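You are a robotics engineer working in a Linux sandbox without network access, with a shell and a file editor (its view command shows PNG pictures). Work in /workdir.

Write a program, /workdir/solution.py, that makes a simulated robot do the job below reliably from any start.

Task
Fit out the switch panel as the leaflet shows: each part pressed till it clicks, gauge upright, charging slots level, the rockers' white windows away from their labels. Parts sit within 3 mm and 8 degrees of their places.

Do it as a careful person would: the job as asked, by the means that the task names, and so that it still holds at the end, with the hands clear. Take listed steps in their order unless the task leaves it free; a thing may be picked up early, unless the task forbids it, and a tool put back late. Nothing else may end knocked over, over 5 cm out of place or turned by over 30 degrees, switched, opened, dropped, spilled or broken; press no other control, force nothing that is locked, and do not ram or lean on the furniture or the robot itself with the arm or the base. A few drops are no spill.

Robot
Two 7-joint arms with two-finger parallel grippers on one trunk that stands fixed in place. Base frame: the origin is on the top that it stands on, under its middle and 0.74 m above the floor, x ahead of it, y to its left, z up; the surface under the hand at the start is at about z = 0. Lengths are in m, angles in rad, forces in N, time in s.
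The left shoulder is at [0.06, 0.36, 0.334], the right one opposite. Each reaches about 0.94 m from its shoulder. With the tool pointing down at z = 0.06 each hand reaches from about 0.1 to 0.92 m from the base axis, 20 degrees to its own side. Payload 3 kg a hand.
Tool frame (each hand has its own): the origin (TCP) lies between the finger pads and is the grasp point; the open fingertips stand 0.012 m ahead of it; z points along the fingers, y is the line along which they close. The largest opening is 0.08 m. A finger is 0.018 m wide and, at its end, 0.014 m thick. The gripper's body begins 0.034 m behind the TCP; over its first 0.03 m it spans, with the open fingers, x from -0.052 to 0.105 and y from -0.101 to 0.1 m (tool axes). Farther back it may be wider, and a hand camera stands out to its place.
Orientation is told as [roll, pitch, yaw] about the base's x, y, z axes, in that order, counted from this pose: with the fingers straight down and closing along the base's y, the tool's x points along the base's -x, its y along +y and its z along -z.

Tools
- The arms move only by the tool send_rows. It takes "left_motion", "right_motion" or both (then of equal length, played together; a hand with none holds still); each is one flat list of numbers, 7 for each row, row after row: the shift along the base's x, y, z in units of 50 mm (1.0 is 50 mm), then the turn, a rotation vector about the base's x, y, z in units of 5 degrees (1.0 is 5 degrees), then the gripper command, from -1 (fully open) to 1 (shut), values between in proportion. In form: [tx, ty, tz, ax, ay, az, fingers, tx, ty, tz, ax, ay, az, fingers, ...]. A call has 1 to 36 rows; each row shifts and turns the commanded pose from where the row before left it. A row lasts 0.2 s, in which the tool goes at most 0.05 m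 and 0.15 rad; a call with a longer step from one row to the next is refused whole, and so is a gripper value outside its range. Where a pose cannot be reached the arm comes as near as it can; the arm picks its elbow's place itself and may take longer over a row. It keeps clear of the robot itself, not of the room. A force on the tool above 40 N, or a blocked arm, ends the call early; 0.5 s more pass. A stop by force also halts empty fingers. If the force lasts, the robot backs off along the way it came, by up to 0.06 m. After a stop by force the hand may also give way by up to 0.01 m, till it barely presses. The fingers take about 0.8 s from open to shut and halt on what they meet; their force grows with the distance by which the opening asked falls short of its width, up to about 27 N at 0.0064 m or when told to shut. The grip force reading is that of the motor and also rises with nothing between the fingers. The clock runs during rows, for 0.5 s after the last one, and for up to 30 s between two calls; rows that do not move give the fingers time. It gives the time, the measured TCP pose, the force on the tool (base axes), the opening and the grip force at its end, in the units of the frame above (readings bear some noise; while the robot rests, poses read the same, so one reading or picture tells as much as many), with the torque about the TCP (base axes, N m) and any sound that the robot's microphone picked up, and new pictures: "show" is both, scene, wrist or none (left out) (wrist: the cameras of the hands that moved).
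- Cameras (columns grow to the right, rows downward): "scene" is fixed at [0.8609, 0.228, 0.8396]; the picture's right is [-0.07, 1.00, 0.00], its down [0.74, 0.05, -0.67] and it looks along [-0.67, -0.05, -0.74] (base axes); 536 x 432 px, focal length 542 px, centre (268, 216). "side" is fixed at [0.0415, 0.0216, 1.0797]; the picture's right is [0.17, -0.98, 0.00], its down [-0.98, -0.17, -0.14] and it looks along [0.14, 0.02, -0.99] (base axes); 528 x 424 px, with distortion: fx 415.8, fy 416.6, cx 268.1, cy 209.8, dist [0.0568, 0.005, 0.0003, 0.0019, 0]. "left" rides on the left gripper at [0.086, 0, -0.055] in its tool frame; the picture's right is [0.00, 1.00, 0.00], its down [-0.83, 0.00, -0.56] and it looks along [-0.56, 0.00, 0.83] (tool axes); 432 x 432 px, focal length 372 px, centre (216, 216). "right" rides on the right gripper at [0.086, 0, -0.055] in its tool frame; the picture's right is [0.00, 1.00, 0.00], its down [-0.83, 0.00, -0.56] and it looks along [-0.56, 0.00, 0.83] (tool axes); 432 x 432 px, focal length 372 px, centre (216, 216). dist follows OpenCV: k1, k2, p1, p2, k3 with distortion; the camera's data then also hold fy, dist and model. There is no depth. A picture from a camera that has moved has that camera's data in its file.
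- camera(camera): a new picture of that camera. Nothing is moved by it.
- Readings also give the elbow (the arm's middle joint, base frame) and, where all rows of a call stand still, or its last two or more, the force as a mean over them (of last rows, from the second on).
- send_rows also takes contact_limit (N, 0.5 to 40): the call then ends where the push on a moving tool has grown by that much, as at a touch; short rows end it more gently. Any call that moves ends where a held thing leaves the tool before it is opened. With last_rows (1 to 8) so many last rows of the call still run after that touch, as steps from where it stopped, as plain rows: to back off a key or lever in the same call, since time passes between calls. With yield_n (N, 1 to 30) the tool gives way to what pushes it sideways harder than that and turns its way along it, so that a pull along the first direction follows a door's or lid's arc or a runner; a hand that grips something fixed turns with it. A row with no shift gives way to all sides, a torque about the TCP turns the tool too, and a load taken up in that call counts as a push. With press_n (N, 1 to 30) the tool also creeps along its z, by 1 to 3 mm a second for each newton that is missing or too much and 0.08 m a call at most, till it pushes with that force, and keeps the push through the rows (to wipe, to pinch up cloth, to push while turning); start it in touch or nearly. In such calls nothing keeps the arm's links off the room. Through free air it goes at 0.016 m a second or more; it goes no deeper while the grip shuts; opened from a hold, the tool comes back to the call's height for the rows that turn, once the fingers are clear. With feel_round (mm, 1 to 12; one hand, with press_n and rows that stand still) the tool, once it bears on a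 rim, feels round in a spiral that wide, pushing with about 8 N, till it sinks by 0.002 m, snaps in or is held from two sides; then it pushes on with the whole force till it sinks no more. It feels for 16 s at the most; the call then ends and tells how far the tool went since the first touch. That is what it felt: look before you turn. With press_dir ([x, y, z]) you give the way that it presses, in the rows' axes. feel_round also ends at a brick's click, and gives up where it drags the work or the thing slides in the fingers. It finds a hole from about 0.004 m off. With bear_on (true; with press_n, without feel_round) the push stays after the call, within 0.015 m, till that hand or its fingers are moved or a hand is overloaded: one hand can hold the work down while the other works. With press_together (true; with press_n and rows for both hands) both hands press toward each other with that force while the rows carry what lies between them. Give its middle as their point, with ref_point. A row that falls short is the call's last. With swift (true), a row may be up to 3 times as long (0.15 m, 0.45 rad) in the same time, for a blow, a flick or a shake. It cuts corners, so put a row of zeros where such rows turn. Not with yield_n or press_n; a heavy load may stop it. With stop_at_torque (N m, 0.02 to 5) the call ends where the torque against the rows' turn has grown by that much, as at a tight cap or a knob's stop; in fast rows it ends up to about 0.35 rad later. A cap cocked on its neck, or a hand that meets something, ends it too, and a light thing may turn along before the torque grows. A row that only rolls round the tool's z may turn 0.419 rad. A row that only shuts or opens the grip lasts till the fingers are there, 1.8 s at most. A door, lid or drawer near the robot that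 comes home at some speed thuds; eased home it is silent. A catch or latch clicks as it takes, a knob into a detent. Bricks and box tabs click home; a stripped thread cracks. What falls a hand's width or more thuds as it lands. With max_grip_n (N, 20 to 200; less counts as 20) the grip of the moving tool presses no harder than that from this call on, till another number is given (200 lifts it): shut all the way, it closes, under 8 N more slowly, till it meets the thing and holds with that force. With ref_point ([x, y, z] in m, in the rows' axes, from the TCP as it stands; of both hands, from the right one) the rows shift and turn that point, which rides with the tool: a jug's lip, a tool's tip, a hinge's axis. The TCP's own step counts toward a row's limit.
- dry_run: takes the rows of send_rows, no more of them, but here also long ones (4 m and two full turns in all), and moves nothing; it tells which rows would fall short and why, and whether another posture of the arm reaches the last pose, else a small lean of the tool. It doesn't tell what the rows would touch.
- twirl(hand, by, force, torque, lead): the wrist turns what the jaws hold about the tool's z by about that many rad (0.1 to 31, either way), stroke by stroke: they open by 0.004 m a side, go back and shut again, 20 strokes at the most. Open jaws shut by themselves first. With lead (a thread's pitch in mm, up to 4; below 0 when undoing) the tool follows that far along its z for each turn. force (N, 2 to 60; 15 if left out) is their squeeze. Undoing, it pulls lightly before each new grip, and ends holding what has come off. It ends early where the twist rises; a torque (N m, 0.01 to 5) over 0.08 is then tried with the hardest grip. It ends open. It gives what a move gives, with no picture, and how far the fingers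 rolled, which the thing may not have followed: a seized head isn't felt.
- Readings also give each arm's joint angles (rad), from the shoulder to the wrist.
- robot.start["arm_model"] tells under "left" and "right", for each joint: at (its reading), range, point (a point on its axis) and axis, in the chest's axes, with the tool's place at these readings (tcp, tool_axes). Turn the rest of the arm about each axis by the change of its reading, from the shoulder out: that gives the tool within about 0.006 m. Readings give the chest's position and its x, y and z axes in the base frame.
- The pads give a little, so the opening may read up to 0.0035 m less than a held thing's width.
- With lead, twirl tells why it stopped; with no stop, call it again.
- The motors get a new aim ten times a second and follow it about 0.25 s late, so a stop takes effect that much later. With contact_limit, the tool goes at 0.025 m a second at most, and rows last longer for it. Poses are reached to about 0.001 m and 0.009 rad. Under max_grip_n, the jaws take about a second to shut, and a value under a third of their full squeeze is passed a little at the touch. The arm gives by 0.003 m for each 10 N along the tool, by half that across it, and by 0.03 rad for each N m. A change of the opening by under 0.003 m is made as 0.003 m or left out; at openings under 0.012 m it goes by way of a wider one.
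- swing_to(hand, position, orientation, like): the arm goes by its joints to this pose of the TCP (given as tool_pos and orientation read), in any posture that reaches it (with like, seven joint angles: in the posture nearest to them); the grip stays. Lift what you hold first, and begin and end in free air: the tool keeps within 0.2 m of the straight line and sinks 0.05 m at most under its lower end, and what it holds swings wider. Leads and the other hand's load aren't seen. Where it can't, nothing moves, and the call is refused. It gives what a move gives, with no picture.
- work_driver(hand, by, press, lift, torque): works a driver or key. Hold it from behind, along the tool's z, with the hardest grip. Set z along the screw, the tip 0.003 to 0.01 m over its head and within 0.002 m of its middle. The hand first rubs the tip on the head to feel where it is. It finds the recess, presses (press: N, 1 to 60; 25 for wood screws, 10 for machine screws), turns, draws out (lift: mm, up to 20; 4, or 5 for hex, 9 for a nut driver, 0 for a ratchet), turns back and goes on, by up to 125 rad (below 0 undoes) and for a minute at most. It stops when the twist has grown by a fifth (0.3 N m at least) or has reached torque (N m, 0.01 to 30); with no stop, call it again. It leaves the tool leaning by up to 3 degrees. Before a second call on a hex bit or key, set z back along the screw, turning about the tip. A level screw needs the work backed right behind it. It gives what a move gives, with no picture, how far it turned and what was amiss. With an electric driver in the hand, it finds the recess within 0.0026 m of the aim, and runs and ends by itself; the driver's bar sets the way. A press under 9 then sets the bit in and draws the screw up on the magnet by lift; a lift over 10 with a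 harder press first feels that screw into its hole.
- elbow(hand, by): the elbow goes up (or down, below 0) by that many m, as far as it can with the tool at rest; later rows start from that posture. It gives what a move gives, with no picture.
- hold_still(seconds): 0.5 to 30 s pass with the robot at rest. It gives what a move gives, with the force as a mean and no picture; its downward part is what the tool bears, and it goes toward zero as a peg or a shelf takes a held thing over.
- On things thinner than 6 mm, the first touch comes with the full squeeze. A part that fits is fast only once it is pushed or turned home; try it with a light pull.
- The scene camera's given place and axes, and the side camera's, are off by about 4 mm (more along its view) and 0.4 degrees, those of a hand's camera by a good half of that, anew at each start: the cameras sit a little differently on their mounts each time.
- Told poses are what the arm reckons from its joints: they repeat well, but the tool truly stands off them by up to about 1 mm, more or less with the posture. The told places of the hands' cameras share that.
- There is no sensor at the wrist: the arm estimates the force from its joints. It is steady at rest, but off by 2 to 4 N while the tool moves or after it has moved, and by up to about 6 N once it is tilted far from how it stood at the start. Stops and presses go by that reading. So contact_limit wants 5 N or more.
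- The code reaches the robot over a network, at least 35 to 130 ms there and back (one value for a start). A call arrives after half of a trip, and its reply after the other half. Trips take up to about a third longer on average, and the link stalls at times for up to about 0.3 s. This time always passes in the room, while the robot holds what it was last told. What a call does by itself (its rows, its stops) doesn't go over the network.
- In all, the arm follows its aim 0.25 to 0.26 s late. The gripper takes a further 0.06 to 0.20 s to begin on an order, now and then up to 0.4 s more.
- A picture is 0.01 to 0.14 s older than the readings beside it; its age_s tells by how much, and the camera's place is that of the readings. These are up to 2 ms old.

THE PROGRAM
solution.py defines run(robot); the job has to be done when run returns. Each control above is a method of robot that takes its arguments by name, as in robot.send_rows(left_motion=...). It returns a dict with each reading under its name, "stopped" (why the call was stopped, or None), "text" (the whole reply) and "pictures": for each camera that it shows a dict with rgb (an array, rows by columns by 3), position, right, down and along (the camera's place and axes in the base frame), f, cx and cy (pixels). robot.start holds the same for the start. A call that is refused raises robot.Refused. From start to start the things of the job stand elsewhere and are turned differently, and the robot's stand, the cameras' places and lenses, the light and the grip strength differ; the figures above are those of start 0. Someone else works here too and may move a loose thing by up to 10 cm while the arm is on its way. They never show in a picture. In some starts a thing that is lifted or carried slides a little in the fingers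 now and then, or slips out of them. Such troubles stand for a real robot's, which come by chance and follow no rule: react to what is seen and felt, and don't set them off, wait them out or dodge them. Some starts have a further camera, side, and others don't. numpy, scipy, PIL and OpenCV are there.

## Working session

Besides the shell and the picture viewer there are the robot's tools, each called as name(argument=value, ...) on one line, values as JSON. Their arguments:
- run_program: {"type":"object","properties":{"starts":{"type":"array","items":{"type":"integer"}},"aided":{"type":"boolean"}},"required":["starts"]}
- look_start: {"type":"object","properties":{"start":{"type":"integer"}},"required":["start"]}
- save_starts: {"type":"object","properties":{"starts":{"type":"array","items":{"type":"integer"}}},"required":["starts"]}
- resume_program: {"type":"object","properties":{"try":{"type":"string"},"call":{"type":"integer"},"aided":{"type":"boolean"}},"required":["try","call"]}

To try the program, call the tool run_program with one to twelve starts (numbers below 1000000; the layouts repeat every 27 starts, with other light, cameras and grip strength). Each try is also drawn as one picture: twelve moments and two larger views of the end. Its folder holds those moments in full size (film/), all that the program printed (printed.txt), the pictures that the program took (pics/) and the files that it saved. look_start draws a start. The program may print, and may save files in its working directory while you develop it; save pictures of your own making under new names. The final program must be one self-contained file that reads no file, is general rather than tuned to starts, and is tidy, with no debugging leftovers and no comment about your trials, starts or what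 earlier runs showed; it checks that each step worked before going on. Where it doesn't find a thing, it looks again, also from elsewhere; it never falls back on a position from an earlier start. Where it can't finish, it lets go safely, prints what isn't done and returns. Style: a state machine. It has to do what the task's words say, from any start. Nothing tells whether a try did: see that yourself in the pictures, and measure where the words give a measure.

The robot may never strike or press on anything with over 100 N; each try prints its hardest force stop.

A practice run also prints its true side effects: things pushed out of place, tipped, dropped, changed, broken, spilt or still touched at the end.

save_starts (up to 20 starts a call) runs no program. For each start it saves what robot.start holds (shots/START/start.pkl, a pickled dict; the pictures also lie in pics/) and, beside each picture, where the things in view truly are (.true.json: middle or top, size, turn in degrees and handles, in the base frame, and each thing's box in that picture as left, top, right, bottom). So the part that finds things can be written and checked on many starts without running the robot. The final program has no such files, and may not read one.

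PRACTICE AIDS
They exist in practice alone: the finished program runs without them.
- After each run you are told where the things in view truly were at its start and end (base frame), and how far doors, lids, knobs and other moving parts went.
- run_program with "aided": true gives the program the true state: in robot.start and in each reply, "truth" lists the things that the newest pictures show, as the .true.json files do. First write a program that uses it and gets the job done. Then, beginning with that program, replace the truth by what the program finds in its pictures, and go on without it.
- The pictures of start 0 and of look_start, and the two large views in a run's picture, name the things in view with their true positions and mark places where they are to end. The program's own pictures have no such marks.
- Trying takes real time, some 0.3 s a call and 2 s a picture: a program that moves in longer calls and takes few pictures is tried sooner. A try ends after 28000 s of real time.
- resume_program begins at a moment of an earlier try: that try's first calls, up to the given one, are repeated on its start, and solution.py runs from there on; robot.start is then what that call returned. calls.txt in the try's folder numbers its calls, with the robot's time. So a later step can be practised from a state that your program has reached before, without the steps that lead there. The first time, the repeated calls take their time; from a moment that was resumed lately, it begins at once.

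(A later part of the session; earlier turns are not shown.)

```bash
cd /workdir && cat src/a_head.py src/b_shapes.py src/b2_parts.py
```

```text
"""Fit out the switch panel with two arms.

A state machine (class Job, at the end) surveys the bench with the hand cameras and then takes the
parts in the leaflet's order. A standing part is picked by its head. A lying one is picked by its
body and handed to the other hand, which takes its head. The part and its hole are measured in one
picture, and the part is lowered, pressed till it clicks and checked.

Poses are 4 x 4 matrices in the base frame. Lengths are in m, angles in rad, forces in N.
"""
import contextlib
import functools
import itertools
from dataclasses import dataclass, replace

import cv2
import numpy as np
from scipy import ndimage
from scipy.optimize import linear_sum_assignment
from scipy.spatial.transform import Rotation

MM = 0.001
DEG = np.pi / 180


class Setback(Exception):
    """A step did not work; the state machine decides how to go on."""
    burden = 1.0  # how much of the patience for a part it uses up
    aversion = 4.0  # what later plans pay for trying the same move again


class Refusal(Setback):
    """A move cannot be made as it was planned, and was not begun."""
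    burden, aversion = 0.25, 15.0


class Missing(Setback):
    """A thing is not where it was thought to be; the bench has to be surveyed again."""


# ======================================================================================= poses

def shift(x=0.0, y=0.0, z=0.0):
    T = np.eye(4)
    T[:3, 3] = x, y, z
    return T


def turn(axis, angle):
    """Turn about the axis 'x', 'y' or 'z'; an array of angles gives an array of poses."""
    i, j = {"x": (1, 2), "y": (2, 0), "z": (0, 1)}[axis]
    T = np.broadcast_to(np.eye(4), np.shape(angle) + (4, 4)).copy()
    T[..., i, i] = T[..., j, j] = np.cos(angle)
    T[..., j, i] = np.sin(angle)
    T[..., i, j] = -np.sin(angle)
    return T


def pose(position, axes):
    T = shift(*position)
    T[:3, :3] = axes
    return T


def nudge(step):
    """The pose of a small step: three shifts, then a rotation vector."""
    return pose(step[:3], Rotation.from_rotvec(step[3:6]).as_matrix())


def step_of(T):
    return np.concatenate([T[:3, 3], Rotation.from_matrix(T[:3, :3]).as_rotvec()])


def inverse(T):
    return np.linalg.inv(T)


def carry(T, points):
    return points @ np.swapaxes(T[..., :3, :3], -1, -2) + (T[..., None, :3, 3] if T.ndim > 2 else T[:3, 3])


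def gap(A, B):
    """Distance and angle between two poses."""
    step = step_of(inverse(A) @ B)
    return np.linalg.norm(step[:3]), np.linalg.norm(step[3:])


def between(A, B, share):
    spin = Rotation.from_matrix(B[:3, :3] @ A[:3, :3].T).as_rotvec()
    return pose(A[:3, 3] + share * (B[:3, 3] - A[:3, 3]), Rotation.from_rotvec(share * spin).as_matrix() @ A[:3, :3])


def unit(v):
    return v / (np.linalg.norm(v, axis=-1, keepdims=True) + 1e-12)


def wrap(angle):
    return (angle + np.pi) % (2 * np.pi) - np.pi


def heading(T):
    return np.arctan2(T[1, 0], T[0, 0])


DOWN = turn("y", np.pi)  # the tool's axes at roll = pitch = yaw = 0


# ====================================================================================== shapes

class Solid:
    """A convex piece through rings (z, half x, half y) or (z, radius), given in mm."""

    def __init__(self, paint, rings, at=(0, 0)):
        self.paint, self.round = paint, len(rings[0]) == 2
        if self.round:
            angles = np.linspace(0, 2 * np.pi, 40, endpoint=False)
            outline = np.column_stack([np.cos(angles), np.sin(angles)]) * 1.002
        else:
            outline = np.array([[1, -1], [1, 1], [-1, 1], [-1, -1]])
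        self.rings = MM * np.array([np.column_stack([outline * ring[1:] + at, np.full(len(outline), ring[0])]) for ring in rings])
        self.flat = len(rings) == 1
        following = np.roll(self.rings, -1, 1)
        self.walls = unit(np.cross(following[:-1] - self.rings[:-1], self.rings[1:] - self.rings[:-1]))
        self.normals = np.vstack([self.walls.reshape(-1, 3), [0, 0, -1], [0, 0, 1]])
        self.offsets = (self.normals * np.vstack([self.rings[:-1].reshape(-1, 3), self.rings[0, 0], self.rings[-1, 0]])).sum(1)

    def edges(self, spacing):
        """Rows of point, direction and the normals of the two faces that meet there."""
        count = self.rings.shape[1]
        up = np.tile([0.0, 0, 1], (1, count, 1))
        faces = np.concatenate([up, up] if self.flat else [-up, self.walls, up])
        lines = [(ring[i], ring[(i + 1) % count], faces[k, i], faces[k + 1, i]) for k, ring in enumerate(self.rings) for i in range(count)]
        lines += [(self.rings[k, i], self.rings[k + 1, i], wall[i - 1], wall[i]) for k, wall in enumerate(self.walls) for i in range(count)]
        return np.array([[*(a + share * (b - a)), *unit(b - a), *one, *other]
                         for a, b, one, other in lines for share in spread(np.linalg.norm(b - a), spacing)])

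    def skin(self, spacing):
        """Rows of point and normal, evenly spread over the surface."""
        rows = []
        for lower, upper, wall in zip(self.rings, self.rings[1:], self.walls):
            corners = np.linalg.norm(np.roll(lower, -1, 0) - lower, axis=1).cumsum()
            for rise in spread(np.linalg.norm(upper[0] - lower[0]), spacing):
                ring = lower + rise * (upper - lower)
                place = np.interp(spread(corners[-1], spacing) * corners[-1], np.r_[0, corners], np.arange(len(ring) + 1))
                index, share = place.astype(int), place[:, None] % 1
                rows.append(np.hstack([ring[index] * (1 - share) + np.roll(ring, -1, 0)[index] * share, wall[index]]))
        for ring, sign in [(self.rings[-1], 1)] + ([] if self.flat else [(self.rings[0], -1)]):
            low, size = ring.min(0), np.ptp(ring, axis=0)
            shares = np.array(list(itertools.product(spread(size[0], spacing), spread(size[1], spacing), [0])))
            points = (low + shares * size)[(np.hypot(*(shares[:, :2] - 0.5).T) < 0.5) | (not self.round)]
            rows.append(np.hstack([points, np.tile([0, 0, sign], (len(points), 1))]))
        return np.vstack(rows)

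    def hides(self, points, eye):
        """Which of the points lie behind this piece, seen from the eye."""
        if self.flat:
            low, high = self.rings[0].min(0), self.rings[0].max(0)
            inside = np.linalg.norm((points - (low + high) / 2)[:, :2] / (high - low)[:2], ord=2 if self.round else np.inf, axis=1) < 0.5
            return inside & (points[:, 2] < low[2] - 0.01 * MM) & (points[:, 2] > low[2] - 0.2 * MM)
        rate = (eye - points) @ self.normals.T
        with np.errstate(divide="ignore", invalid="ignore"):
            reach = (self.offsets - 0.1 * MM - points @ self.normals.T) / rate
        return np.maximum(np.where(rate < 0, reach, 0).max(1), 0) < np.minimum(np.where(rate >= 0, reach, 1).min(1), 1)


def spread(length, spacing):
    count = max(1, round(length / spacing))
    return (np.arange(count) + 0.5) / count


class Shape:
    """Convex pieces and flat markings, sampled for matching against pictures and for clearance."""

    def __init__(self, *solids, spacing=1.5 * MM):
        self.solids = solids
        edges, skins = [solid.edges(spacing) for solid in solids], [solid.skin(2 * spacing) for solid in solids]
        self.edges, self.skin = np.vstack(edges), np.vstack(skins)
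        self.skin_paints = np.repeat([PAINTS.index(solid.paint) if solid.paint else -1 for solid in solids], [len(skin) for skin in skins])
        self.patch = (2 * spacing) ** 2
        bend = (self.edges[:, 6:9] * self.edges[:, 9:12]).sum(1)
        self.sharp = (bend < 0.2) | np.repeat([solid.flat for solid in solids], [len(edge) for edge in edges])
        self.corners = np.vstack([solid.rings.reshape(-1, 3) for solid in solids])
        self.cloud = np.vstack([self.corners] + [skin[:, :3] for skin, solid in zip(skins, solids) if not solid.flat])
        self.middle = (self.corners.min(0) + self.corners.max(0)) / 2
        self.radius = np.linalg.norm(self.corners - self.middle, axis=1).max()
        self.aspects = {}

    def hides(self, points, eye):
        return np.any([solid.hides(points, eye) for solid in self.solids], 0)

    def outline(self, eye):
        """Points and directions of the edges that show from the eye."""
        towards = eye - self.edges[:, :3]
        one, other = (self.edges[:, 6:9] * towards).sum(1) > 0, (self.edges[:, 9:12] * towards).sum(1) > 0
        edges = self.edges[(one != other) | (one & self.sharp)]
        edges = edges[~self.hides(edges[:, :3], eye)]
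        return edges[:, :3], edges[:, 3:6]

    def face(self, eye):
        """Surface points that show from the eye, their paints and their areas as seen."""
        slant = (self.skin[:, 3:] * unit(eye - self.skin[:, :3])).sum(1)
        shown = np.flatnonzero(slant > 0.1)
        shown = shown[~self.hides(self.skin[shown, :3], eye)]
        return self.skin[shown, :3], self.skin_paints[shown], slant[shown] * self.patch

    def aspect(self, eye):
        """Roughly the face and the outline for a distant eye, remembered by direction."""
        direction = tuple(np.round(5 * unit(eye - self.middle)))
        if direction not in self.aspects:
            eye = self.middle + 0.4 * unit(np.array(direction))
            self.aspects[direction] = [[values[::2] for values in part] for part in (self.face(eye), self.outline(eye))]
        return self.aspects[direction]


# ==================================================================================== the hand

CAMERA_MOUNT = shift(0.086, 0, -0.055) @ turn("y", -34.25 * DEG) @ turn("z", 90 * DEG)
TIP = 12 * MM  # how far the fingertips stand ahead of the tool's origin
WIDEST = 80 * MM


class Fingertips:
    """The clean edges of the fully opened black fingertips, in the tool frame. They tell how the camera sits."""
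    LINES = MM * np.array([[(9, 41.75, 9), (9, 48.1, 9.05)], [(-9, 41.25, -5.7), (-9, 48.1, -5.9)], [(9, 49.25, 7.4), (9, 49.45, -4.9)],
                           [(7, 47.6, -6.9), (-7, 47.5, -6.9)], [(-9, 40.4, -5.9), (-9, 40.15, 0)]])

    def outline(self, eye):
        starts, ends = np.vstack([self.LINES, self.LINES * [1, -1, 1]]).transpose(1, 0, 2)
        return np.linspace(starts, ends, 8).reshape(-1, 3), np.tile(unit(ends - starts), (8, 1))


def hand_boxes(opening):
    """Low and high corners of the hand's boxes in the tool frame; the last four are the fingers."""
    half = opening / 2 / MM
    boxes = [[(-32, -102, -126), (32, 102, -34)], [(-52, -25, -75), (-30, 25, -34)],
             [(65, -22, -85), (108, 22, -34)], [(30, -22, -126), (80, 22, -60)]]
    for wide, thick, back, front in [(10.5, 27, -34, -8), (9, 15, -8, 12)]:
        boxes += [[(-wide, half, back), (wide, half + thick, front)], [(-wide, -half - thick, back), (wide, -half, front)]]
    return MM * np.array(boxes)


@functools.lru_cache(None)
def hand_points(opening_mm):
    """Points on the hand's body and on its fingers, in the tool frame."""
    clouds = []
    for (low, high), spacing in zip(hand_boxes(opening_mm * MM), [10 * MM] * 4 + [5 * MM] * 4):
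        grid = np.stack(np.meshgrid(*[np.linspace(a, b, 2 + int((b - a) / spacing)) for a, b in zip(low, high)]), -1).reshape(-1, 3)
        clouds.append(grid[((grid == low) | (grid == high)).any(1)])
    return np.vstack(clouds[:4]), np.vstack(clouds[4:])


@functools.lru_cache(None)
def hand_solids(opening_mm):
    return [Solid(None, [(z, *(high - low)[:2] / 2) for z in (low[2], high[2])], (low + high)[:2] / 2)
            for low, high in hand_boxes(opening_mm * MM) / MM]


def hand_gap(points, opening):
    """The least distance of points, given in the tool frame, from the hand."""
    low, high = hand_boxes(opening).transpose(1, 0, 2)[:, :, None]
    return np.linalg.norm(np.maximum(np.maximum(low - points, points - high), 0), axis=2).min()


# ======================================================================== the panel and its parts

HUES = {"red": 0, "blue": 121, "teal": 178, "green": -144, "yellow": -78, "wood": -53}  # in degrees, of the tints
PAINTS = ["black", "grey", "white", *HUES]
PANEL_TOP = 51 * MM
ROCKER_COLOURS = ["red", "green", "blue", "yellow"]
ROCKER_COLUMNS = [-84, -28, 28, 84]
ROCKER_ROW, LABEL_ROW, ROUND_ROW = -28, -63, 36

# The panel's frame: origin in the middle of its top, x along it, y from the labels to the round holes.
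PANEL = Shape(
    Solid("wood", [(-51, 130, 75), (0, 130, 75)]),
    Solid("black", [(0.05, 24.1)], (-86, ROUND_ROW)), Solid("black", [(0.05, 14.1)], (-15, ROUND_ROW)),
    Solid("black", [(0.05, 12.6)], (40, ROUND_ROW)), Solid("black", [(0.05, 12.1, 12.1)], (96, ROUND_ROW)),
    *[Solid("black", [(0.05, 10.6, 18.6)], (x, ROCKER_ROW)) for x in ROCKER_COLUMNS],
    *[Solid(None, [(0.05, 21.75, 7.2)], (x, LABEL_ROW)) for x in ROCKER_COLUMNS], spacing=2.5 * MM)


@dataclass(eq=False)
class Grasp:
    tool: np.ndarray  # the tool's pose in the part's frame
    width: float
    kind: str  # "head": fit for seating the part, "body": for handing it over, "rough": only for shifting it on the bench
    cost: float


@dataclass(eq=False)
class Part:
    """A part's frame has z along its axis and its origin on the face that comes to rest on the seat."""
    name: str
    paint: str  # the paint by which it is spotted
    shape: Shape
    head: tuple  # where it is held for seating, in mm: the fingertips' height, then radius or half x and half y
    body: tuple  # where else it is held: the lower end's height, then the same
    seat: np.ndarray = None  # its place in the panel's frame
    turns: tuple = (0,)  # the turns in degrees about its axis by which it may be seated
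    depth: float = None  # how far it travels into its seat
    marks: tuple = None  # what tells its turn: 1 for light or -1 for dark marks, the face's height and strokes, in mm
    pose: np.ndarray = None  # where it rests; None while it is held or lost
    last_place: np.ndarray = None  # where it was when it got lost
    marks_read: bool = False
    seated: bool = False

    @property
    def round(self):
        return len(self.body) == 2

    def rests(self):
        """The poses in which it can lie on the bench, but for place and heading."""
        tilts = np.arange(0, 360, 0.5) * DEG
        rests = []
        for roll in (0,) if self.body[1] == self.body[-1] else (0, 90 * DEG):
            poses = turn("y", tilts) @ turn("z", roll) @ shift(*-self.shape.cloud.mean(0))
            heights = -carry(poses, self.shape.corners)[..., 2].min(1)
            steady = np.flatnonzero(heights == ndimage.minimum_filter1d(heights, 61, mode="wrap"))
            for index in steady[tilts[steady] <= np.pi]:
                if roll == 0 or 0 < tilts[index] < np.pi:
                    rests.append(shift(z=heights[index]) @ poses[index])
        return rests

    def grasps(self):
        """The proper ways to hold it: by the head from above, and across the body."""
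        grasps = []
        for roll in range(0, 360, 10 if self.round else 90):
            about = turn("z", roll * DEG)
            head_width, body_width = (2 * MM * (zone[1] if roll % 180 else zone[-1]) for zone in (self.head, self.body))
            for pitch in np.array([0, -9, 9, -18, 18, -27, 27]) * DEG:
                height = self.head[0] * MM + TIP * np.cos(pitch) + 9 * MM * abs(np.sin(pitch))
                grasps.append(Grasp(about @ shift(z=height) @ turn("y", pitch) @ DOWN, head_width, "head", 5 * abs(pitch) + 20 * head_width))
            for pitch, flip in itertools.product(np.array([82, 70, 94, 106, 118, 130, 160, 180]) * DEG, (0, np.pi)):
                tool = about @ shift(z=(self.body[0] + 7.5) * MM) @ turn("y", pitch) @ shift(z=(8 if self.round else 10) * MM)
                grasps.append(Grasp(tool @ DOWN @ turn("z", flip), body_width, "body", 1.5 * abs(pitch - 85 * DEG)))
        return [grasp for grasp in grasps if hand_gap(carry(inverse(grasp.tool), self.shape.cloud), grasp.width + 3 * MM) > 0.3 * MM]

    def rough_grasp(self, tool):
        """The grasp that the fingers get if they shut at about this pose, or None if they would glance off."""
        x, y, z = carry(inverse(tool), self.shape.cloud).T
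        sure, possible = ((abs(x) < 8.5 * MM + more) & (z < TIP - 1.5 * MM + more) for more in (-2 * MM, 2 * MM))
        if sure.sum() > 20 and z.min() > -28 * MM:
            low, high = y[possible].min(), y[possible].max()
            slope = max(y[sure].min() - low, high - y[sure].max()) / (4 * MM)
            if slope < 0.55 and high - low < WIDEST - 10 * MM:
                return Grasp(tool @ shift(y=(low + high) / 2), high - low, "rough", 5 * slope + 3 * ramp(TIP - z[sure].min(), 9 * MM, 4 * MM))


def stem(paint, length, *half):
    """The piece of a part that goes through the panel."""
    return Solid(paint, [(-length, *np.subtract(half, 2)), (2 - length, *half), (0, *half)])


def leaflet_parts():
    """The parts in the leaflet's order. The rockers get their seats when the labels have been read."""
    any_turn = tuple(range(0, 360, 15))
    ticks = [21 * np.array([np.cos(angle), np.sin(angle)] * 2) for angle in np.linspace(-45, 225, 21) * DEG]
    needle, figures = (2, 2, -14, -14), [(-2, 9, -2, 14), (2, 9, 2, 14), (7.5, -9, 7.5, -5), (12, -9, 12, -5), (-8, -13, 8, -13)]
    parts = [
        Part("gauge", "white", Shape(stem("black", 28, 24), Solid("grey", [(0, 28), (9, 28), (11, 26.3)]), Solid("white", [(11.05, 24.4)])),
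             (3, 28), (-28, 24), shift(-86 * MM, ROUND_ROW * MM), depth=28 * MM, marks=(-1, 11, [needle, *ticks, *figures])),
        Part("charging outlet", "teal", Shape(stem("black", 30, 14), Solid("teal", [(0, 18), (9.4, 18), (11.3, 16.5)])),
             (3, 18), (-30, 14), shift(-15 * MM, ROUND_ROW * MM), (0, 180), 30 * MM, (1, 11.3, [(-6, y, 6, y) for y in (-4.7, 4.7)])),
        Part("power outlet", "white", Shape(stem("grey", 30.3, 12.6), Solid("white", [(0, 16.6), (10.1, 16.6), (11.2, 15.5)]), Solid(None, [(11.25, 10.5)])),
             (3, 16.6), (-30.3, 12.6), shift(40 * MM, ROUND_ROW * MM), any_turn, 30.3 * MM),
        Part("dimmer", "black", Shape(stem("black", 22.4, 12.1, 12.1), Solid("grey", [(0, 17, 17), (8.7, 17, 17)]), Solid("grey", [(8.7, 2.9), (21.5, 2.9)])),
             (2.7, 17, 17), (-22.4, 12.1, 12.1), shift(96 * MM, ROUND_ROW * MM), (0, 90, 180, 270), 22.4 * MM),
        Part("knob", "black", Shape(Solid("black", [(0, 12.9), (17.9, 12.9), (20, 11.3)])),
             (7, 12.9), (-8, 12.9), shift(96 * MM, ROUND_ROW * MM, 9.5 * MM), any_turn, 12 * MM)]
    for colour in ROCKER_COLOURS:
        shape = Shape(stem("black", 26.7, 10.55, 18.7), Solid("black", [(0, 12.9, 22), (3.6, 12.9, 22)]),
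                      Solid(colour, [(3.6, 9.7, 18.3), (13.2, 9.7, 18.3), (14.2, 8.7, 17.3)]))
        parts.append(Part(colour + " rocker", colour, shape, (6, 9.7, 18.3), (-26.7, 10.55, 18.7), depth=26.7 * MM,
                          marks=(1, 14.2, [(-5, y, 5, y) for y in (9, 11, 13)])))
    return parts
```

```bash
cd /workdir && cat src/c_arm.py src/d_view.py
```

```text
# ================================================================================== kinematics

# The arm stretched straight up, from its shoulder: each joint's axis and a point on it.
JOINT_AXES = "zyzyzyz"
ELBOW, WRIST, TCP = np.array([[0.0825, 0, 0.316], [0, 0, 0.700], [-0.088, 0, 0.907]])
JOINT_POINTS = np.array([[0, 0, 0], [0, 0, 0], [0, 0, 0], ELBOW, WRIST, WRIST, TCP])
# The links in that posture as capsules: link, both ends, radius.
LINK_CAPSULES = [
    (1, (0, 0, -0.19), (0, -0.03, -0.05), 0.065), (1, (0, -0.07, 0), (0, 0, 0), 0.065),
    (2, (0, 0.07, 0), (0, 0, 0), 0.065), (2, (0, 0.03, 0.06), (0, 0, 0.19), 0.065),
    (3, (0, 0, 0.19), (0.06, 0.04, 0.29), 0.062), (3, (0.0825, 0.055, 0.316), ELBOW, 0.06),
    (4, (0.0825, -0.055, 0.316), ELBOW, 0.06), (4, (0.06, -0.04, 0.34), (0, 0, 0.42), 0.062),
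    (5, (0, 0, 0.42), (0, 0.01, 0.50), 0.062), (5, (0, 0.06, 0.53), (0, 0.09, 0.64), 0.04),
    (5, (0, 0.075, 0.70), WRIST, 0.055), (6, WRIST, (-0.088, 0, 0.70), 0.05),
    (6, (-0.088, 0, 0.685), (-0.088, 0, 0.75), 0.048), (7, (-0.088, 0, 0.77), (-0.088, 0, 0.79), 0.048)]
# The hand as capsules in the tool frame, for coarse checks.
HAND_CAPSULES = [
    ((0, -0.075, -0.068), (0, 0.075, -0.068), 0.042), ((-0.03, 0, -0.057), (-0.03, 0, -0.057), 0.034),
    ((0.03, 0, -0.10), (0.087, 0, -0.058), 0.03), ((0, -0.045, -0.008), (0, 0.045, -0.008), 0.024)]


def capsule_balls(a, b, radius):
    a, b = np.array(a, float), np.array(b, float)
    count = 1 + int(np.ceil(np.linalg.norm(b - a) / (0.8 * radius)))
    return [(*(a + share * (b - a)), radius) for share in np.linspace(0, 1, count)]


# The post between the arms as balls, less the gap that the robot keeps from itself, and its low parts as a shape.
POST = np.array([(0, 0, 0.02, 0.03), *capsule_balls((0, 0, 0.1), (-0.1, 0, 0.65), 0.015)])
POST_FOOT = Shape(Solid(None, [(0, 55), (35, 55)]), Solid(None, [(0, 90, 26), (105, 90, 26)], (-23, 0)))
ROBOT_FEET = [((0.05, 0.36), 0.125), ((0.05, -0.36), 0.125), ((-0.02, 0), 0.095)]  # where the robot hides the bench


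class Chain:
    """One arm's kinematics and shape. Joint angles q are in the robot's own signs."""

    def __init__(self, model, chest):
        self.shoulder = carry(chest, np.array(model["point"][0]))
        self.limits = np.array(model["range"])
        self.signs = np.array([np.sign(model["axis"][0][2]) if axis == "z" else 1.0 for axis in JOINT_AXES])
        balls = [(link, *ball) for link, *capsule in LINK_CAPSULES for ball in capsule_balls(*capsule)]
        balls += [(8, *ball) for capsule in HAND_CAPSULES for ball in capsule_balls(*capsule)]
        balls = np.array(balls)
        self.ball_links, self.ball_centres, self.ball_radii = balls[:, 0].astype(int), balls[:, 1:4], balls[:, 4]
        self.foot = np.array([(self.shoulder[0] - 0.01, self.shoulder[1], z, radius) for z, radius in [(0, 0.085), (0.06, 0.08), (0.12, 0.065)]]
                             + [(*self.shoulder[:2], z, 0.058) for z in (0.17, 0.22, 0.28, 0.33)])

    def frames(self, q):
        """For postures (n, 7), the poses (n, 9, 4, 4) of the foot, the seven links and the tool."""
        angles = np.atleast_2d(q) * self.signs
        frames = np.empty((len(angles), 9, 4, 4))
        frames[:, 0], frames[:, 1:8:2], frames[:, 2:8:2], frames[:, 8] = shift(*self.shoulder), turn("z", angles[:, ::2]), turn("y", angles[:, 1::2]), shift(*TCP)
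        frames[:, 1:8, :3, 3] = JOINT_POINTS - (frames[:, 1:8, :3, :3] @ JOINT_POINTS[..., None])[..., 0]
        for link in range(1, 9):
            frames[:, link] = frames[:, link - 1] @ frames[:, link]
        return frames

    def tool(self, q):
        return self.frames(q)[0, 8]

    def balls(self, q):
        frames = self.frames(q)
        return np.concatenate([carry(frames[:, link], self.ball_centres[self.ball_links == link]) for link in range(1, 9)], 1)

    def body(self, q, hand=True):
        """The whole arm in one posture, as rows of centre and radius."""
        return np.vstack([self.foot, np.column_stack([self.balls(q)[0], self.ball_radii])[(self.ball_links < 8) | hand]])

    def slack(self, q):
        """How far the nearest joint is from its limit."""
        return np.minimum(q - self.limits[:, 0], self.limits[:, 1] - q).min(-1)

    def postures(self, T, slack=0.08):
        """Postures that put the tool at T, solved in closed form for a fan of last-joint angles."""
        a7 = np.tile(np.linspace(*self.limits[6], 72) * self.signs[6], 2)
        R6 = (T @ turn("z", -a7))[:, :3, :3]
        reach = T[:3, 3] - R6 @ (TCP - WRIST) - self.shoulder
        upper, fore = ELBOW, WRIST - ELBOW
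        cosine = ((reach ** 2).sum(1) - upper @ upper - fore @ fore) / (2 * np.linalg.norm(upper) * np.linalg.norm(fore))
        a4 = np.arctan2(upper[0], upper[2]) - np.arctan2(fore[0], fore[2]) + np.arccos(np.clip(cosine, -1, 1))
        in4 = turn("y", -a4)[:, :3, :3] @ upper + fore
        in6 = np.einsum("nji,nj->ni", R6, reach)
        ratio = in4[:, 2] / np.hypot(in6[:, 0], in6[:, 2])
        a6 = np.repeat([1, -1], len(a7) // 2) * np.arccos(np.clip(ratio, -1, 1)) - np.arctan2(in6[:, 0], in6[:, 2])
        in5 = np.einsum("nij,nj->ni", turn("y", a6)[:, :3, :3], in6)
        a5 = np.arctan2(0, in4[:, 0]) - np.arctan2(in5[:, 1], in5[:, 0])
        R3 = R6 @ (turn("y", -a6) @ turn("z", -a5) @ turn("y", -a4))[:, :3, :3]
        a1, a2, a3 = np.arctan2(R3[:, 1, 2], R3[:, 0, 2]), np.arccos(np.clip(R3[:, 2, 2], -1, 1)), np.arctan2(R3[:, 2, 1], -R3[:, 2, 0])
        solved = (abs(cosine) < 1) & (abs(ratio) < 1)
        angles = np.vstack([np.column_stack([a1, a2, a3, a4, a5, a6, a7])[solved],
                            np.column_stack([a1 + np.pi, -a2, a3 + np.pi, a4, a5, a6, a7])[solved]])
        middle = self.limits.mean(1)
        q = middle + wrap(angles * self.signs - middle)
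        return q[self.slack(q) > slack]

    def follow(self, q, T):
        """Bring postures (n, 7) to a nearby tool pose by the least joint motion; also tells which arrived."""
        q = np.array(np.atleast_2d(q))
        axes = np.array([np.eye(3)["xyz".index(axis)] for axis in JOINT_AXES]) * self.signs[:, None]
        for _ in range(8):
            frames = self.frames(q)
            links, tool = frames[:, 1:8], frames[:, 8]
            rest = T[:3, :3] @ tool[:, :3, :3].transpose(0, 2, 1)
            spin = (rest[:, [2, 0, 1], [1, 2, 0]] - rest[:, [1, 2, 0], [2, 0, 1]]) / 2
            error = np.hstack([T[:3, 3] - tool[:, :3, 3], 0.3 * spin])
            size = np.linalg.norm(error, axis=1)
            if size.max() < 2e-4:
                break
            along = np.einsum("nkij,kj->nki", links[..., :3, :3], axes)
            lever = tool[:, None, :3, 3] - np.einsum("nkij,kj->nki", links[..., :3, :3], JOINT_POINTS) - links[..., :3, 3]
            J = np.concatenate([np.cross(along, lever), 0.3 * along], 2)
            error *= np.minimum(1, 0.045 / (size + 1e-9))[:, None]
            q += (J @ np.linalg.solve(J.transpose(0, 2, 1) @ J + 1e-5 * np.eye(6), error[..., None]))[..., 0]
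        return q, size < 5e-4


# ==================================================================================== pictures

def sample(image, uv, border=cv2.BORDER_REPLICATE):
    """The image's values at pixel places of any shape (..., 2)."""
    flat = uv.reshape(-1, 2).astype(np.float32)
    grid = np.resize(flat, (-(-len(flat) // 1024), 1024, 2))
    values = cv2.remap(image, grid, None, cv2.INTER_LINEAR, borderMode=border)
    return values.reshape(grid.size // 2, -1)[:len(flat)].reshape(uv.shape[:-1] + image.shape[2:])


def ramp(values, zero, one):
    return np.clip((values - zero) / (one - zero), 0, 1)


def tints(rgb):
    """Log red over green, log blue over green and log brightness."""
    logs = np.log(cv2.GaussianBlur(rgb, (0, 0), 1.0) + 2)
    return np.dstack([logs[..., 0] - logs[..., 1], logs[..., 2] - logs[..., 1], logs.mean(2)])


class Camera:
    """What is learned about one hand's camera: how it truly sits and how it renders the bench."""

    def __init__(self):
        self.mount = np.eye(4)
        self.bench_tint = None

    def learn_bench(self, views):
        """The bench has the commonest tint in pictures taken from high up."""
        values = np.vstack([tints(view.rgb)[::3, ::3].reshape(-1, 3) for view in views])
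        counts, *bins = np.histogram2d(values[:, 0], values[:, 1], 200, [[-0.5, 0.5]] * 2)
        peak = np.unravel_index(ndimage.gaussian_filter(counts, 1.5).argmax(), counts.shape)
        near = np.hypot(values[:, 0] - bins[0][peak[0]], values[:, 1] - bins[1][peak[1]]) < 0.025
        self.bench_tint = np.median(values[near], 0)


class View:
    """A picture from a hand's camera, and the robot's body as it stood then."""

    def __init__(self, picture, camera, opening, robot_balls=np.zeros((0, 4))):
        self.camera, self.opening, self.robot_balls = camera, opening, robot_balls
        self.focal = np.array([picture["f"], picture.get("fy", picture["f"])])
        self.centre = np.array([picture["cx"], picture["cy"]]) - 0.5
        self.rgb = picture["rgb"].astype(np.float32)
        if picture.get("dist") is not None:
            K = np.array([[self.focal[0], 0, self.centre[0]], [0, self.focal[1], self.centre[1]], [0, 0, 1]])
            self.rgb = cv2.undistort(self.rgb, K, np.array(picture["dist"], float))
        axes = np.column_stack([picture["right"], picture["down"], picture["along"]])
        self.told = pose(picture["position"], Rotation.from_matrix(axes).as_matrix())
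        self.tool = self.told @ inverse(CAMERA_MOUNT)
        self.size = np.array(self.rgb.shape[1::-1])
        self.smooth = cv2.GaussianBlur(self.rgb, (0, 0), 0.7)

    @property
    def pose(self):
        return self.told @ self.camera.mount

    def pixels(self, points):
        """Pixel places of points given in the camera's frame."""
        return points[..., :2] / np.maximum(points[..., 2:], 1e-3) * self.focal + self.centre

    def project(self, points):
        return self.pixels(carry(inverse(self.pose), points))

    def shows(self, uv, border=4):
        return ((uv > border) & (uv < self.size - 1 - border)).all(-1)

    def silhouette(self, clouds):
        """A mask of the convex outlines of clouds given in the base frame."""
        mask = np.zeros(self.size[::-1], np.uint8)
        for cloud in clouds:
            cv2.fillConvexPoly(mask, cv2.convexHull(self.project(cloud).clip(-3000, 3000).round().astype(np.int32)), 1)
        return mask

    def unblocked(self):
        """1 where the robot does not hide the bench."""
        fingers = [carry(self.tool, np.array(list(itertools.product(*zip(low - MM, high + MM))))) for low, high in hand_boxes(self.opening)[4:]]
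        blocked = self.silhouette(fingers) > 0
        rays = unit(np.dstack([(np.indices(self.size).T - self.centre) / self.focal, np.ones(self.size[::-1])]))[::2, ::2]
        centres = carry(inverse(self.pose), self.robot_balls[:, :3])
        distances = np.linalg.norm(centres, axis=1)
        cosines = np.sqrt(np.maximum(1 - (self.robot_balls[:, 3] / distances) ** 2, 0))
        behind = (rays @ unit(centres).T > cosines).any(2)
        return 1 - (blocked | (cv2.resize(behind.astype(np.uint8), self.size.tolist()) > 0)).astype(np.float32)

    def blocks(self, points):
        """Which points, given in the camera's frame, the robot may hide."""
        return sample(self.unblocked, self.pixels(points)) < 0.9

    def screen(self, things=()):
        """A test for which points, given in the camera's frame, lie behind the fingers or behind things (solids, pose)."""
        things = [(hand_solids(round(self.opening / MM))[4:], self.tool), *things]
        placed = [(solid, inverse(T) @ self.pose) for solids, T in things for solid in solids]
        return lambda points: np.any([solid.hides(carry(C, points), C[:3, 3]) for solid, C in placed], 0)

    def tints(self):
        """Each pixel's tint relative to the bench in this picture's light."""
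        values = tints(self.rgb) - self.camera.bench_tint
        bench = (np.hypot(values[..., 0], values[..., 1]) < 0.025) & (abs(values[..., 2]) < 0.7)
        values[..., 2] -= np.median(np.r_[values[bench, 2], np.zeros(3000)])
        return values

    def paints(self):
        """For each of the PAINTS, how well each pixel agrees with it, from 0 to 100."""
        red, blue, light = np.moveaxis(self.tints, 2, 0)
        strength, hue = np.hypot(red - 0.04, blue), np.arctan2(blue, red - 0.04)
        coloured = ramp(strength, 0.08, 0.2)
        other = 1 - ramp(np.hypot(red, blue), 0.04, 0.02) * ramp(light, -0.9, -0.6) * ramp(light, 0.35, 0.2)
        shares = [other * ramp(light, -0.3, -0.7), other * (1 - coloured) * ramp(light, -1.1, -0.7), other * (1 - coloured) * ramp(light, -0.2, 0.2)]
        shares += [coloured * ramp(abs(wrap(hue - angle * DEG)), 22 * DEG, 10 * DEG) for angle in HUES.values()]
        return (100 * np.array(shares)).astype(np.uint8)

    def paint(self, name):
        return self.paints[PAINTS.index(name)] / np.float32(100)

    def grain(self):
        """The direction of the edges near each pixel, as a complex number of twice their angle."""
        slope = (cv2.Sobel(self.smooth, -1, 1, 0) + 1j * cv2.Sobel(self.smooth, -1, 0, 1)) / 8
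        return ndimage.gaussian_filter(-(slope ** 2).sum(2) / ((abs(slope) ** 2).sum(2) + 80), 1.2)

    def bare_bench(self):
        """255 where the picture surely shows nothing but the bench."""
        light = cv2.morphologyEx(self.tints[..., 2], cv2.MORPH_CLOSE, np.ones((5, 5)))
        even = np.hypot(cv2.Sobel(light, -1, 1, 0), cv2.Sobel(light, -1, 0, 1)) < 0.3
        bench = (np.hypot(self.tints[..., 0], self.tints[..., 1]) < 0.03) & (light > -0.9) & (light < 0.45)
        bench = cv2.morphologyEx(bench.astype(np.uint8), cv2.MORPH_CLOSE, np.ones((3, 3))) * even * self.unblocked.astype(np.uint8)
        _, labels, stats, _ = cv2.connectedComponentsWithStats(cv2.erode(bench, np.ones((3, 3)), borderValue=0), connectivity=4)
        return np.uint8(255) * ((stats[:, cv2.CC_STAT_AREA] > 400)[labels] & (labels > 0))

    def on_map(self, image, height):
        """An image of this view laid out on the map's cells at a height."""
        K = np.array([[self.focal[0], 0, self.centre[0]], [0, self.focal[1], self.centre[1]], [0, 0, 1]])
        cell_to_point = np.array([[0, CELL, MAP_CORNER[0] + CELL / 2], [CELL, 0, MAP_CORNER[1] + CELL / 2], [0, 0, height], [0, 0, 1]])
        H = K @ inverse(self.pose)[:3] @ cell_to_point
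        laid = cv2.warpPerspective(image, H, MAP_SHAPE[::-1], flags=cv2.INTER_LINEAR | cv2.WARP_INVERSE_MAP)
        laid[H[2, 0] * np.arange(MAP_SHAPE[1]) + H[2, 1] * np.arange(MAP_SHAPE[0])[:, None] + H[2, 2] < 0] = 0
        return laid

    def edge_points(self, shape, C, hidden):
        """A shape's visible edge points, their pixels and their normals; C is its pose in the camera."""
        points, directions = shape.outline(inverse(C)[:3, 3])
        uv = self.pixels(carry(C, points))
        along = self.pixels(carry(C, points + MM * directions)) - uv
        normals = unit(along)[:, ::-1] * [1, -1]
        lengths = np.linalg.norm(along, axis=1)
        keep = self.shows(uv) & (lengths > 0.3 * np.median(lengths))
        keep &= ~hidden(carry(C, points))
        return points[keep], uv[keep], normals[keep]

    def nearest_edges(self, uv, normals, reach):
        """How far along its normal the picture's edge lies from each pixel place, and how strong it is."""
        steps = np.arange(-reach - 1, reach + 1.01, 0.5)
        across = normals[:, ::-1] * [1, -1]
        places = uv[:, None, None] + steps[:, None, None] * normals[:, None, None] + np.array([-1, 0, 1])[:, None] * across[:, None, None]
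        profile = sample(self.smooth, places).mean(2)
        slope = np.linalg.norm(profile[:, 2:] - profile[:, :-2], axis=2)
        before, middle, after = slope[:, :-2], slope[:, 1:-1], slope[:, 2:]
        peaks = np.where((middle >= before) & (middle > after), middle, 0)
        best = (np.sqrt(peaks) * np.exp(-0.5 * (steps[2:-2] / reach) ** 2)).argmax(1)
        before, middle, after, strength = (values[np.arange(len(uv)), best] for values in (before, middle, after, peaks))
        between_steps = np.clip(0.5 * (before - after) / np.minimum(before - 2 * middle + after, -1e-6), -0.5, 0.5)
        return steps[2:-2][best] + 0.5 * between_steps, strength


@dataclass
class Sighting:
    """A shape in a view. `place` turns the unknowns of a fit into the shape's pose in the camera's frame."""
    view: View
    shape: Shape
    place: object
    hidden: object = lambda points: np.zeros(len(points), bool)


def refine(sightings, sigmas, reaches=(4, 3, 2, 2, 1.5), start=None):
    """Fit the unknowns (expected: 0, give or take sigmas) so that the shapes' edges lie on the pictures' edges.

    Gives the unknowns and, for each sighting, the share of its edge points that found their edge.
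    """
    sigmas = np.asarray(sigmas, float)
    x = np.zeros(len(sigmas)) if start is None else np.array(start, float)
    shares = np.zeros(len(sightings))
    for reach in reaches:
        rows, misses, weights, owners = [], [], [], []
        for index, s in enumerate(sightings):
            C = s.place(x)
            points, uv, normals = s.view.edge_points(s.shape, C, s.hidden)
            if len(points) < 8:
                continue
            miss, strength = s.view.nearest_edges(uv, normals, reach)
            moved = np.array([s.place(x + 1e-5 * change) for change in np.eye(len(x))])
            rows.append(((s.view.pixels(carry(moved, points)) - uv) * normals).sum(2).T / 1e-5)
            misses.append(miss)
            weights.append(strength ** 2 / (strength ** 2 + 8.0 ** 2) * min(1, 120 / len(points)))
            owners.append(np.full(len(points), index))
            shares[index] = np.mean((abs(miss) < 1) & (strength > 3))
        if not rows:
            break
        J, miss, weight = np.vstack(rows), np.concatenate(misses), np.concatenate(weights)
        step = np.zeros(len(x))
        for _ in range(5):
            w = weight / (1 + ((miss - J @ step) / (0.3 * reach)) ** 2) ** 2 / 0.6 ** 2
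            step = np.linalg.solve(J.T @ (J * w[:, None]) + np.diag(sigmas ** -2), J.T @ (w * miss) - x / sigmas ** 2)
        x += step
    return x, shares
```

```bash
cd /workdir && cat src/e_motion.py src/f_room.py
```

```text
# ====================================================================================== motion

SIDEWAYS_GIVE = 0.15 * MM  # by how much the arm gives for each newton across the tool


class Link:
    """The robot's controls, with its latest readings and the clicks that it has heard."""

    def __init__(self, robot):
        self.robot, self.readings, self.clicks = robot, dict(robot.start), 0

    def call(self, control, **arguments):
        try:
            reply = getattr(self.robot, control)(**arguments)
        except self.robot.Refused as refusal:
            raise Refusal(f"{control} was refused: {refusal}") from None
        self.readings.update(reply)
        self.clicks += any(sound in str(reply.get("heard")) for sound in ("snap", "click"))
        return reply


class Arm:
    """One arm: its readings, its commanded pose (aim), what it holds, and its elementary moves."""

    def __init__(self, link, side):
        self.link, self.side, self.camera = link, side, Camera()
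        chest = pose(link.readings["chest position"], np.transpose(link.readings["chest axes"]))
        self.chain = Chain(link.readings["arm_model"][side], chest)
        self.aim, self.grip = self.pose, -1.0
        self.part = self.hold = self.grasp = None  # the held part, its pose in the tool frame and how it was taken
        self.way_out = []  # the poses through which it gets back into free air
        self.other = None
        self.parked = np.array([np.sign(self.chain.shoulder[1]) * self.chain.signs[0] * 1.2, -0.45, 0, 2.1, 0, 1.45, -0.8])

    def reading(self, name):
        return np.array(self.link.readings[f"{self.side}_{name}"])

    @property
    def pose(self):
        return pose(self.reading("tool_pos"), Rotation.from_euler("xyz", self.reading("orientation")).as_matrix() @ DOWN[:3, :3])

    @property
    def q(self):
        return self.reading("joint angles")

    @property
    def opening(self):
        return float(self.reading("width"))

    @property
    def load(self):
        """Points of the held part in the tool frame."""
        return carry(self.hold, self.part.shape.cloud[::3]) if self.part else np.zeros((0, 3))

    def balls(self, hand=True):
        """The arm and its load as rows of centre and radius."""
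        load = [(*carry(self.pose @ self.hold, self.part.shape.middle), self.part.shape.radius)] if self.part else []
        return np.vstack([self.chain.body(self.q, hand), *load])

    def call(self, control, **arguments):
        """Use a control that moves; tells why it stopped, if it did. Notices when the held part is gone."""
        stopped = self.link.call(control, **arguments)["stopped"]
        if self.part and self.opening < 0.4 * self.grasp.width:
            part, self.part, self.aim = self.part, None, self.pose
            part.last_place = self.pose[:3, 3]
            raise Missing(f"the {part.name} slipped out of the {self.side} hand")
        return stopped

    def rows(self, goals, pace):
        rows, start = [], self.aim
        for goal in goals:
            move = np.concatenate([goal[:3, 3] - start[:3, 3], Rotation.from_matrix(goal[:3, :3] @ start[:3, :3].T).as_rotvec()])
            count = int(np.ceil(max(np.linalg.norm(move[:3]) / pace, np.linalg.norm(move[3:]) / min(0.14, 8 * pace), 0.5)))
            rows += [[*(move[:3] / count / 0.05), *(move[3:] / count / (5 * DEG)), self.grip]] * count
            start = goal
        return rows

    def send(self, rows, **options):
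        """Play rows; tells why they were stopped, if they were."""
        for first in range(0, len(rows), 36):
            motion = np.ravel(rows[first:first + 36]).tolist()
            stopped = self.call("send_rows", **{self.side + "_motion": motion}, **options)
            if stopped:
                return stopped

    def push(self, *goals, pace=0.025, rest=0, **options):
        """Command straight lines through the goals, whatever the tool meets; tells why it stopped, if it did."""
        stopped = self.send(self.rows(goals, pace) + [[0] * 6 + [self.grip]] * rest, **options)
        self.aim = self.pose if stopped else goals[-1]
        return stopped

    def move(self, *goals, **options):
        """Go through free air along straight lines."""
        stopped = self.push(*goals, **options)
        distance, angle = gap(self.pose, goals[-1])
        if stopped or distance > 4 * MM or angle > 2 * DEG:
            self.aim = self.pose
            raise Setback(f"the {self.side} arm did not arrive: {stopped or 'it fell short'}")

    def rehearse(self, *goals):
        """Have the robot check that it can follow straight lines through the goals."""
        text = self.link.call("dry_run", **{self.side + "_motion": np.ravel(self.rows(goals, 0.03)[:36]).tolist()})["text"]
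        if "fall short" in text:
            raise Refusal(f"the {self.side} arm cannot follow the planned way")

    def swing(self, q, splits=2):
        """Go to a nearby posture by the joints; if the robot finds no way, in shorter swings or else in straight lines."""
        goal = self.chain.tool(q)
        orientation = Rotation.from_matrix(goal[:3, :3] @ DOWN[:3, :3]).as_euler("xyz")
        try:
            stopped = self.call("swing_to", hand=self.side, position=goal[:3, 3].tolist(), orientation=orientation.tolist(), like=q.tolist())
        except Refusal:
            if not splits:
                return self.move(self.chain.tool((self.q + q) / 2), goal)
            self.swing((self.q + q) / 2, splits - 1)
            return self.swing(q, splits - 1)
        self.aim = goal
        if stopped or gap(self.pose, goal)[0] > 10 * MM:
            self.aim = self.pose
            raise Setback(f"the {self.side} arm did not finish its swing: {stopped or 'it fell short'}")

    def set_fingers(self, opening):
        self.grip = float(np.clip(1 - 2 * opening / WIDEST, -1, 1))
        self.push(self.aim, rest=1)

    def take(self, part, T, grasp):
        """Shut the fingers on the part at T; where they find another width than its own, open them again."""
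        opening = self.opening
        self.set_fingers(0)
        if not -(0.45 * grasp.width if grasp.kind == "rough" else 4 * MM) < self.opening - grasp.width < 1.5 * MM:
            found = self.opening
            self.set_fingers(opening)
            raise Setback(f"the {self.side} fingers found {found / MM:.0f} mm, not the {part.name}")
        hold = inverse(self.pose) @ T
        self.part, self.grasp, self.hold = part, grasp, shift(y=-hold[1, 3]) @ hold

    def let_go(self, room):
        self.part = None
        self.set_fingers(self.opening + room)

    def travel(self, q, relief):
        for posture in find_route(self, q, relief):
            self.swing(posture)

    def park(self, relief):
        if gap(self.pose, self.chain.tool(self.parked))[0] > 0.02:
            self.travel(self.parked, relief)

    def enter(self, way, relief):
        """Go to the way's gate and on to its last pose but one."""
        self.travel(way.postures[0], relief)
        self.rehearse(*way.path[1:])
        self.way_out = way.path[-2::-1]
        self.move(*way.path[1:-1])

    def leave(self):
        """Go back into free air."""
        stopped = self.way_out and self.push(*self.way_out)
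        if stopped:
            raise Setback(f"the {self.side} arm was stopped on its way out: {stopped}")
        self.way_out = []

    def press(self, clicks, most, step=2.2 * MM):
        """Push straight down, harder step by step, until more than so many clicks have been heard; then ease off."""
        at_rest = self.reading("contact_force")
        for _ in range(14):
            force = self.reading("contact_force") - at_rest
            if self.link.clicks > clicks or force[2] > most or self.push(shift(*force[:2] * SIDEWAYS_GIVE, -step) @ self.aim):
                break
        self.push(self.pose)

    def view(self):
        picture = self.link.call("camera", camera=self.side)["pictures"][self.side]
        return View(picture, self.camera, self.opening, np.vstack([self.balls(hand=False), self.other.balls()]))


# ======================================================================== the room for the arms

CELL = 3 * MM
MAP_CORNER, MAP_SHAPE = np.array([-0.25, -1.05]), (368, 700)
UNSEEN = 0.27  # the height assumed where the bench has not been seen
# Room that the hand keeps: cells sideways and height for its fingers and load, then the same for its body.
TIGHT, EASY, TRANSIT = (1, 0.8 * MM, 2, 2.5 * MM), (2, 0.8 * MM, 5, 8 * MM), (11, 30 * MM, 11, 30 * MM)
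BODY_GAP, SWING_GAP = 0.024, 0.048  # room that the robot keeps from itself on straight lines and in swings


def cells(points, size=1):
    index = ((points[..., :2] - MAP_CORNER) / CELL).astype(int).clip(0, np.array(MAP_SHAPE) - 1) // size
    return index[..., 0], index[..., 1]


def cell_points(z=0.0):
    places = (np.moveaxis(np.indices(MAP_SHAPE), 0, -1) + 0.5) * CELL + MAP_CORNER
    return np.dstack([places, np.full(MAP_SHAPE, z)])


def widen(heights, count):
    return cv2.dilate(heights, cv2.getStructuringElement(cv2.MORPH_ELLIPSE if count > 1 else cv2.MORPH_RECT, (2 * count + 1,) * 2))


class Relief:
    """The heights of all that stands on the bench: unknown things (roof) and the points of known ones."""

    def __init__(self, roof, clouds=()):
        self.heights = np.maximum(roof, 1.7 * MM).astype(np.float32)
        for cloud in clouds:
            np.maximum.at(self.heights, cells(cloud), cloud[:, 2].astype(np.float32))
        self.widened = functools.lru_cache(None)(lambda count: widen(self.heights, count))
        coarse = self.heights.reshape(MAP_SHAPE[0] // 4, 4, -1, 4).max((1, 3))
        across = np.hypot(*np.mgrid[-6:7, -6:7]) * 4 * CELL
        self.under_balls = ndimage.grey_dilation(coarse, footprint=across < 0.072, structure=np.sqrt(np.maximum(0.072 ** 2 - across ** 2, 0)))

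    def spare(self, tools, opening, room, load=None):
        """For each tool pose, how much higher than needed the hand and its load are."""
        body, fingers = hand_points(round(opening / MM))
        if load is not None:
            fingers = np.vstack([fingers, load])
        spare = []
        for points, (count, height) in zip((fingers, body), (room[:2], room[2:])):
            points = carry(np.reshape(tools, (-1, 4, 4)), points)
            spare.append((points[..., 2] - self.widened(count)[cells(points)]).min(1) - height)
        return np.minimum(*spare)

    def spare_of_links(self, chain, balls):
        """For each posture's balls, how much higher than needed the elbow, forearm and wrist are."""
        outer = (chain.ball_links >= 4) & (chain.ball_links <= 7)
        return (balls[:, outer, 2] - self.under_balls[cells(balls[:, outer], 4)] - chain.ball_radii[outer] + 0.06).min(1)


def ball_gap(centres, radii, others, other_radii):
    """For each set of centres (n, balls, 3), the least gap between its balls and the other balls, 0.06 at most."""
    if others.ndim == 2 and len(centres):
        near = ((others > centres.min((0, 1)) - 0.2) & (others < centres.max((0, 1)) + 0.2)).all(1)
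        others, other_radii = others[near], other_radii[near]
    centres, others = centres.astype(np.float32), others.astype(np.float32)
    squares = (centres ** 2).sum(2)[..., None] + (others ** 2).sum(-1)[..., None, :] - 2 * centres @ np.swapaxes(others, -1, -2)
    return ((np.sqrt(abs(squares)) - other_radii.astype(np.float32)).min(2, initial=1) - radii).min(1, initial=0.06)


def body_gap(arm, balls, other):
    """For each posture's balls, the least gap to the arm's own shoulder, the post and the balls of the other arm."""
    links, radii = arm.chain.ball_links, arm.chain.ball_radii
    around = np.vstack([other, POST])
    return np.min([ball_gap(balls[:, links >= 5], radii[links >= 5], balls[:, links <= 2], radii[links <= 2]),
                   ball_gap(balls[:, links >= 5], radii[links >= 5], arm.chain.foot[:, :3], arm.chain.foot[:, 3]),
                   ball_gap(balls[:, links >= 3], radii[links >= 3], around[:, :3], around[:, 3])], 0)


def along(path, spacing):
    """Poses closely spaced along straight lines through the path, and where its own poses are among them."""
    poses, marks = [path[0]], [0]
    for start, end in zip(path, path[1:]):
        distance, angle = gap(start, end)
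        count = int(np.ceil(max(distance / spacing, angle / 0.2, 0.5)))
        poses += [between(start, end, share) for share in np.arange(1, count + 1) / count]
        marks.append(len(poses) - 1)
    return np.array(poses), marks


@dataclass
class Way:
    """Straight lines from a gate in free air to a last pose, with the arm's postures at the corners."""
    path: list
    postures: list
    cost: float


def find_way(arm, path, relief, other_q, hands_meet=False):
    """The way along the path in the most comfortable posture that keeps clear all along, or None."""
    chain = arm.chain
    q = chain.postures(path[-1], 0.06)
    q, other = q[::1 + len(q) // 40], arm.other.chain.body(other_q, hand=not hands_meet)
    poses, marks = along(path[::-1], 0.04)
    history, strain = np.zeros((len(q), 0, 7)), np.zeros(len(q))
    for T, (least_gap, least_slack) in zip(poses, [(BODY_GAP, 0.06)] * (len(poses) - 1) + [(SWING_GAP, 0.12)]):
        if not len(q):
            return None
        q, arrived = chain.follow(q, T)
        balls, slack = chain.balls(q), chain.slack(q)
        gaps = body_gap(arm, balls, other)
        good = arrived & (slack > least_slack) & (q[:, 3] > 0.6) & (gaps > least_gap) & (relief.spare_of_links(chain, balls) > 0)
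        strain = np.maximum(strain, 6 * np.maximum(0.3 - slack, 0) + np.interp(gaps, [BODY_GAP, 0.033, 0.05], [6, 1, 0]) + 3 * np.maximum(1.1 - q[:, 3], 0))
        q, strain, history = q[good], strain[good], np.concatenate([history, q[:, None]], 1)[good]
    if not len(q):
        return None
    cost = strain + 0.25 * np.linalg.norm(q[:, [2, 4]], axis=1) ** 2
    return Way(list(path), list(history[cost.argmin(), marks[::-1]]), cost.min())


def find_route(arm, goal, relief):
    """Postures through which the arm can swing to the goal posture, clear of the robot and the bench."""
    chain, start, other = arm.chain, arm.q, arm.other.balls()

    def margins(q):
        balls = chain.balls(q)
        return np.array([body_gap(arm, balls, other) - SWING_GAP, relief.spare_of_links(chain, balls) - 0.02,
                         relief.spare(chain.frames(q)[:, 8], arm.opening, TRANSIT, arm.load)])

    def sweep(a, b):
        return np.linspace(a, b, 2 + int(abs(b - a).max() / 0.08))

    def clear(a, b):
        return (margins(sweep(a, b)).min(1) > needed).all()

    def pieces(a, b):
        places = chain.frames(sweep(a, b))[:, 8, :3, 3]
        bulge = np.linalg.norm(places - np.linspace(places[0], places[-1], len(places)), axis=1).max()
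        if abs(b - a).max() < 1.3 and bulge < 0.08 and places[:, 2].min() > min(places[0, 2], places[-1, 2]) - 0.03:
            return [b]
        return pieces(a, (a + b) / 2) + pieces((a + b) / 2, b)

    needed = np.minimum(margins(np.array([start, goal])).min(1) - 3 * MM, 0)
    if clear(start, goal):
        return pieces(start, goal)
    random = np.random.default_rng(0)
    for spread_of_tries in np.linspace(0.05, 0.7, 150):
        via = start + random.uniform(0.2, 0.8) * (goal - start)
        via[1:6] += random.uniform(0, 2 * spread_of_tries + 0.3) * (arm.parked - via)[1:6]
        via += spread_of_tries * random.normal(size=7) * 0.6
        if chain.slack(via) > 0.15 and margins(via[None]).min() > 0.01 and clear(start, via) and clear(via, goal):
            return pieces(start, via) + pieces(via, goal)
    raise Refusal(f"no clear route for the {arm.side} arm")


def viewpoint(arm, eye, target, relief):
    """The most comfortable way to put the arm's camera at the eye, looking at the target, or None."""
    forward = unit(np.subtract(target, eye))
    right = unit(np.cross(forward, [0.01, 0, 1]))
    camera = pose(eye, np.column_stack([right, np.cross(forward, right), forward]))
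    tools = camera @ turn("z", np.arange(0, 360, 30) * DEG) @ inverse(CAMERA_MOUNT)
    ways = [find_way(arm, [T], relief, arm.other.q) for T in tools[relief.spare(tools, arm.opening, TRANSIT, arm.load) > 0]]
    for way in filter(None, ways):
        way.cost += 0.25 * np.linalg.norm(way.postures[0] - arm.q) + 1.5 * way.path[0][2, 2]
    return min(filter(None, ways), key=lambda way: way.cost, default=None)
```

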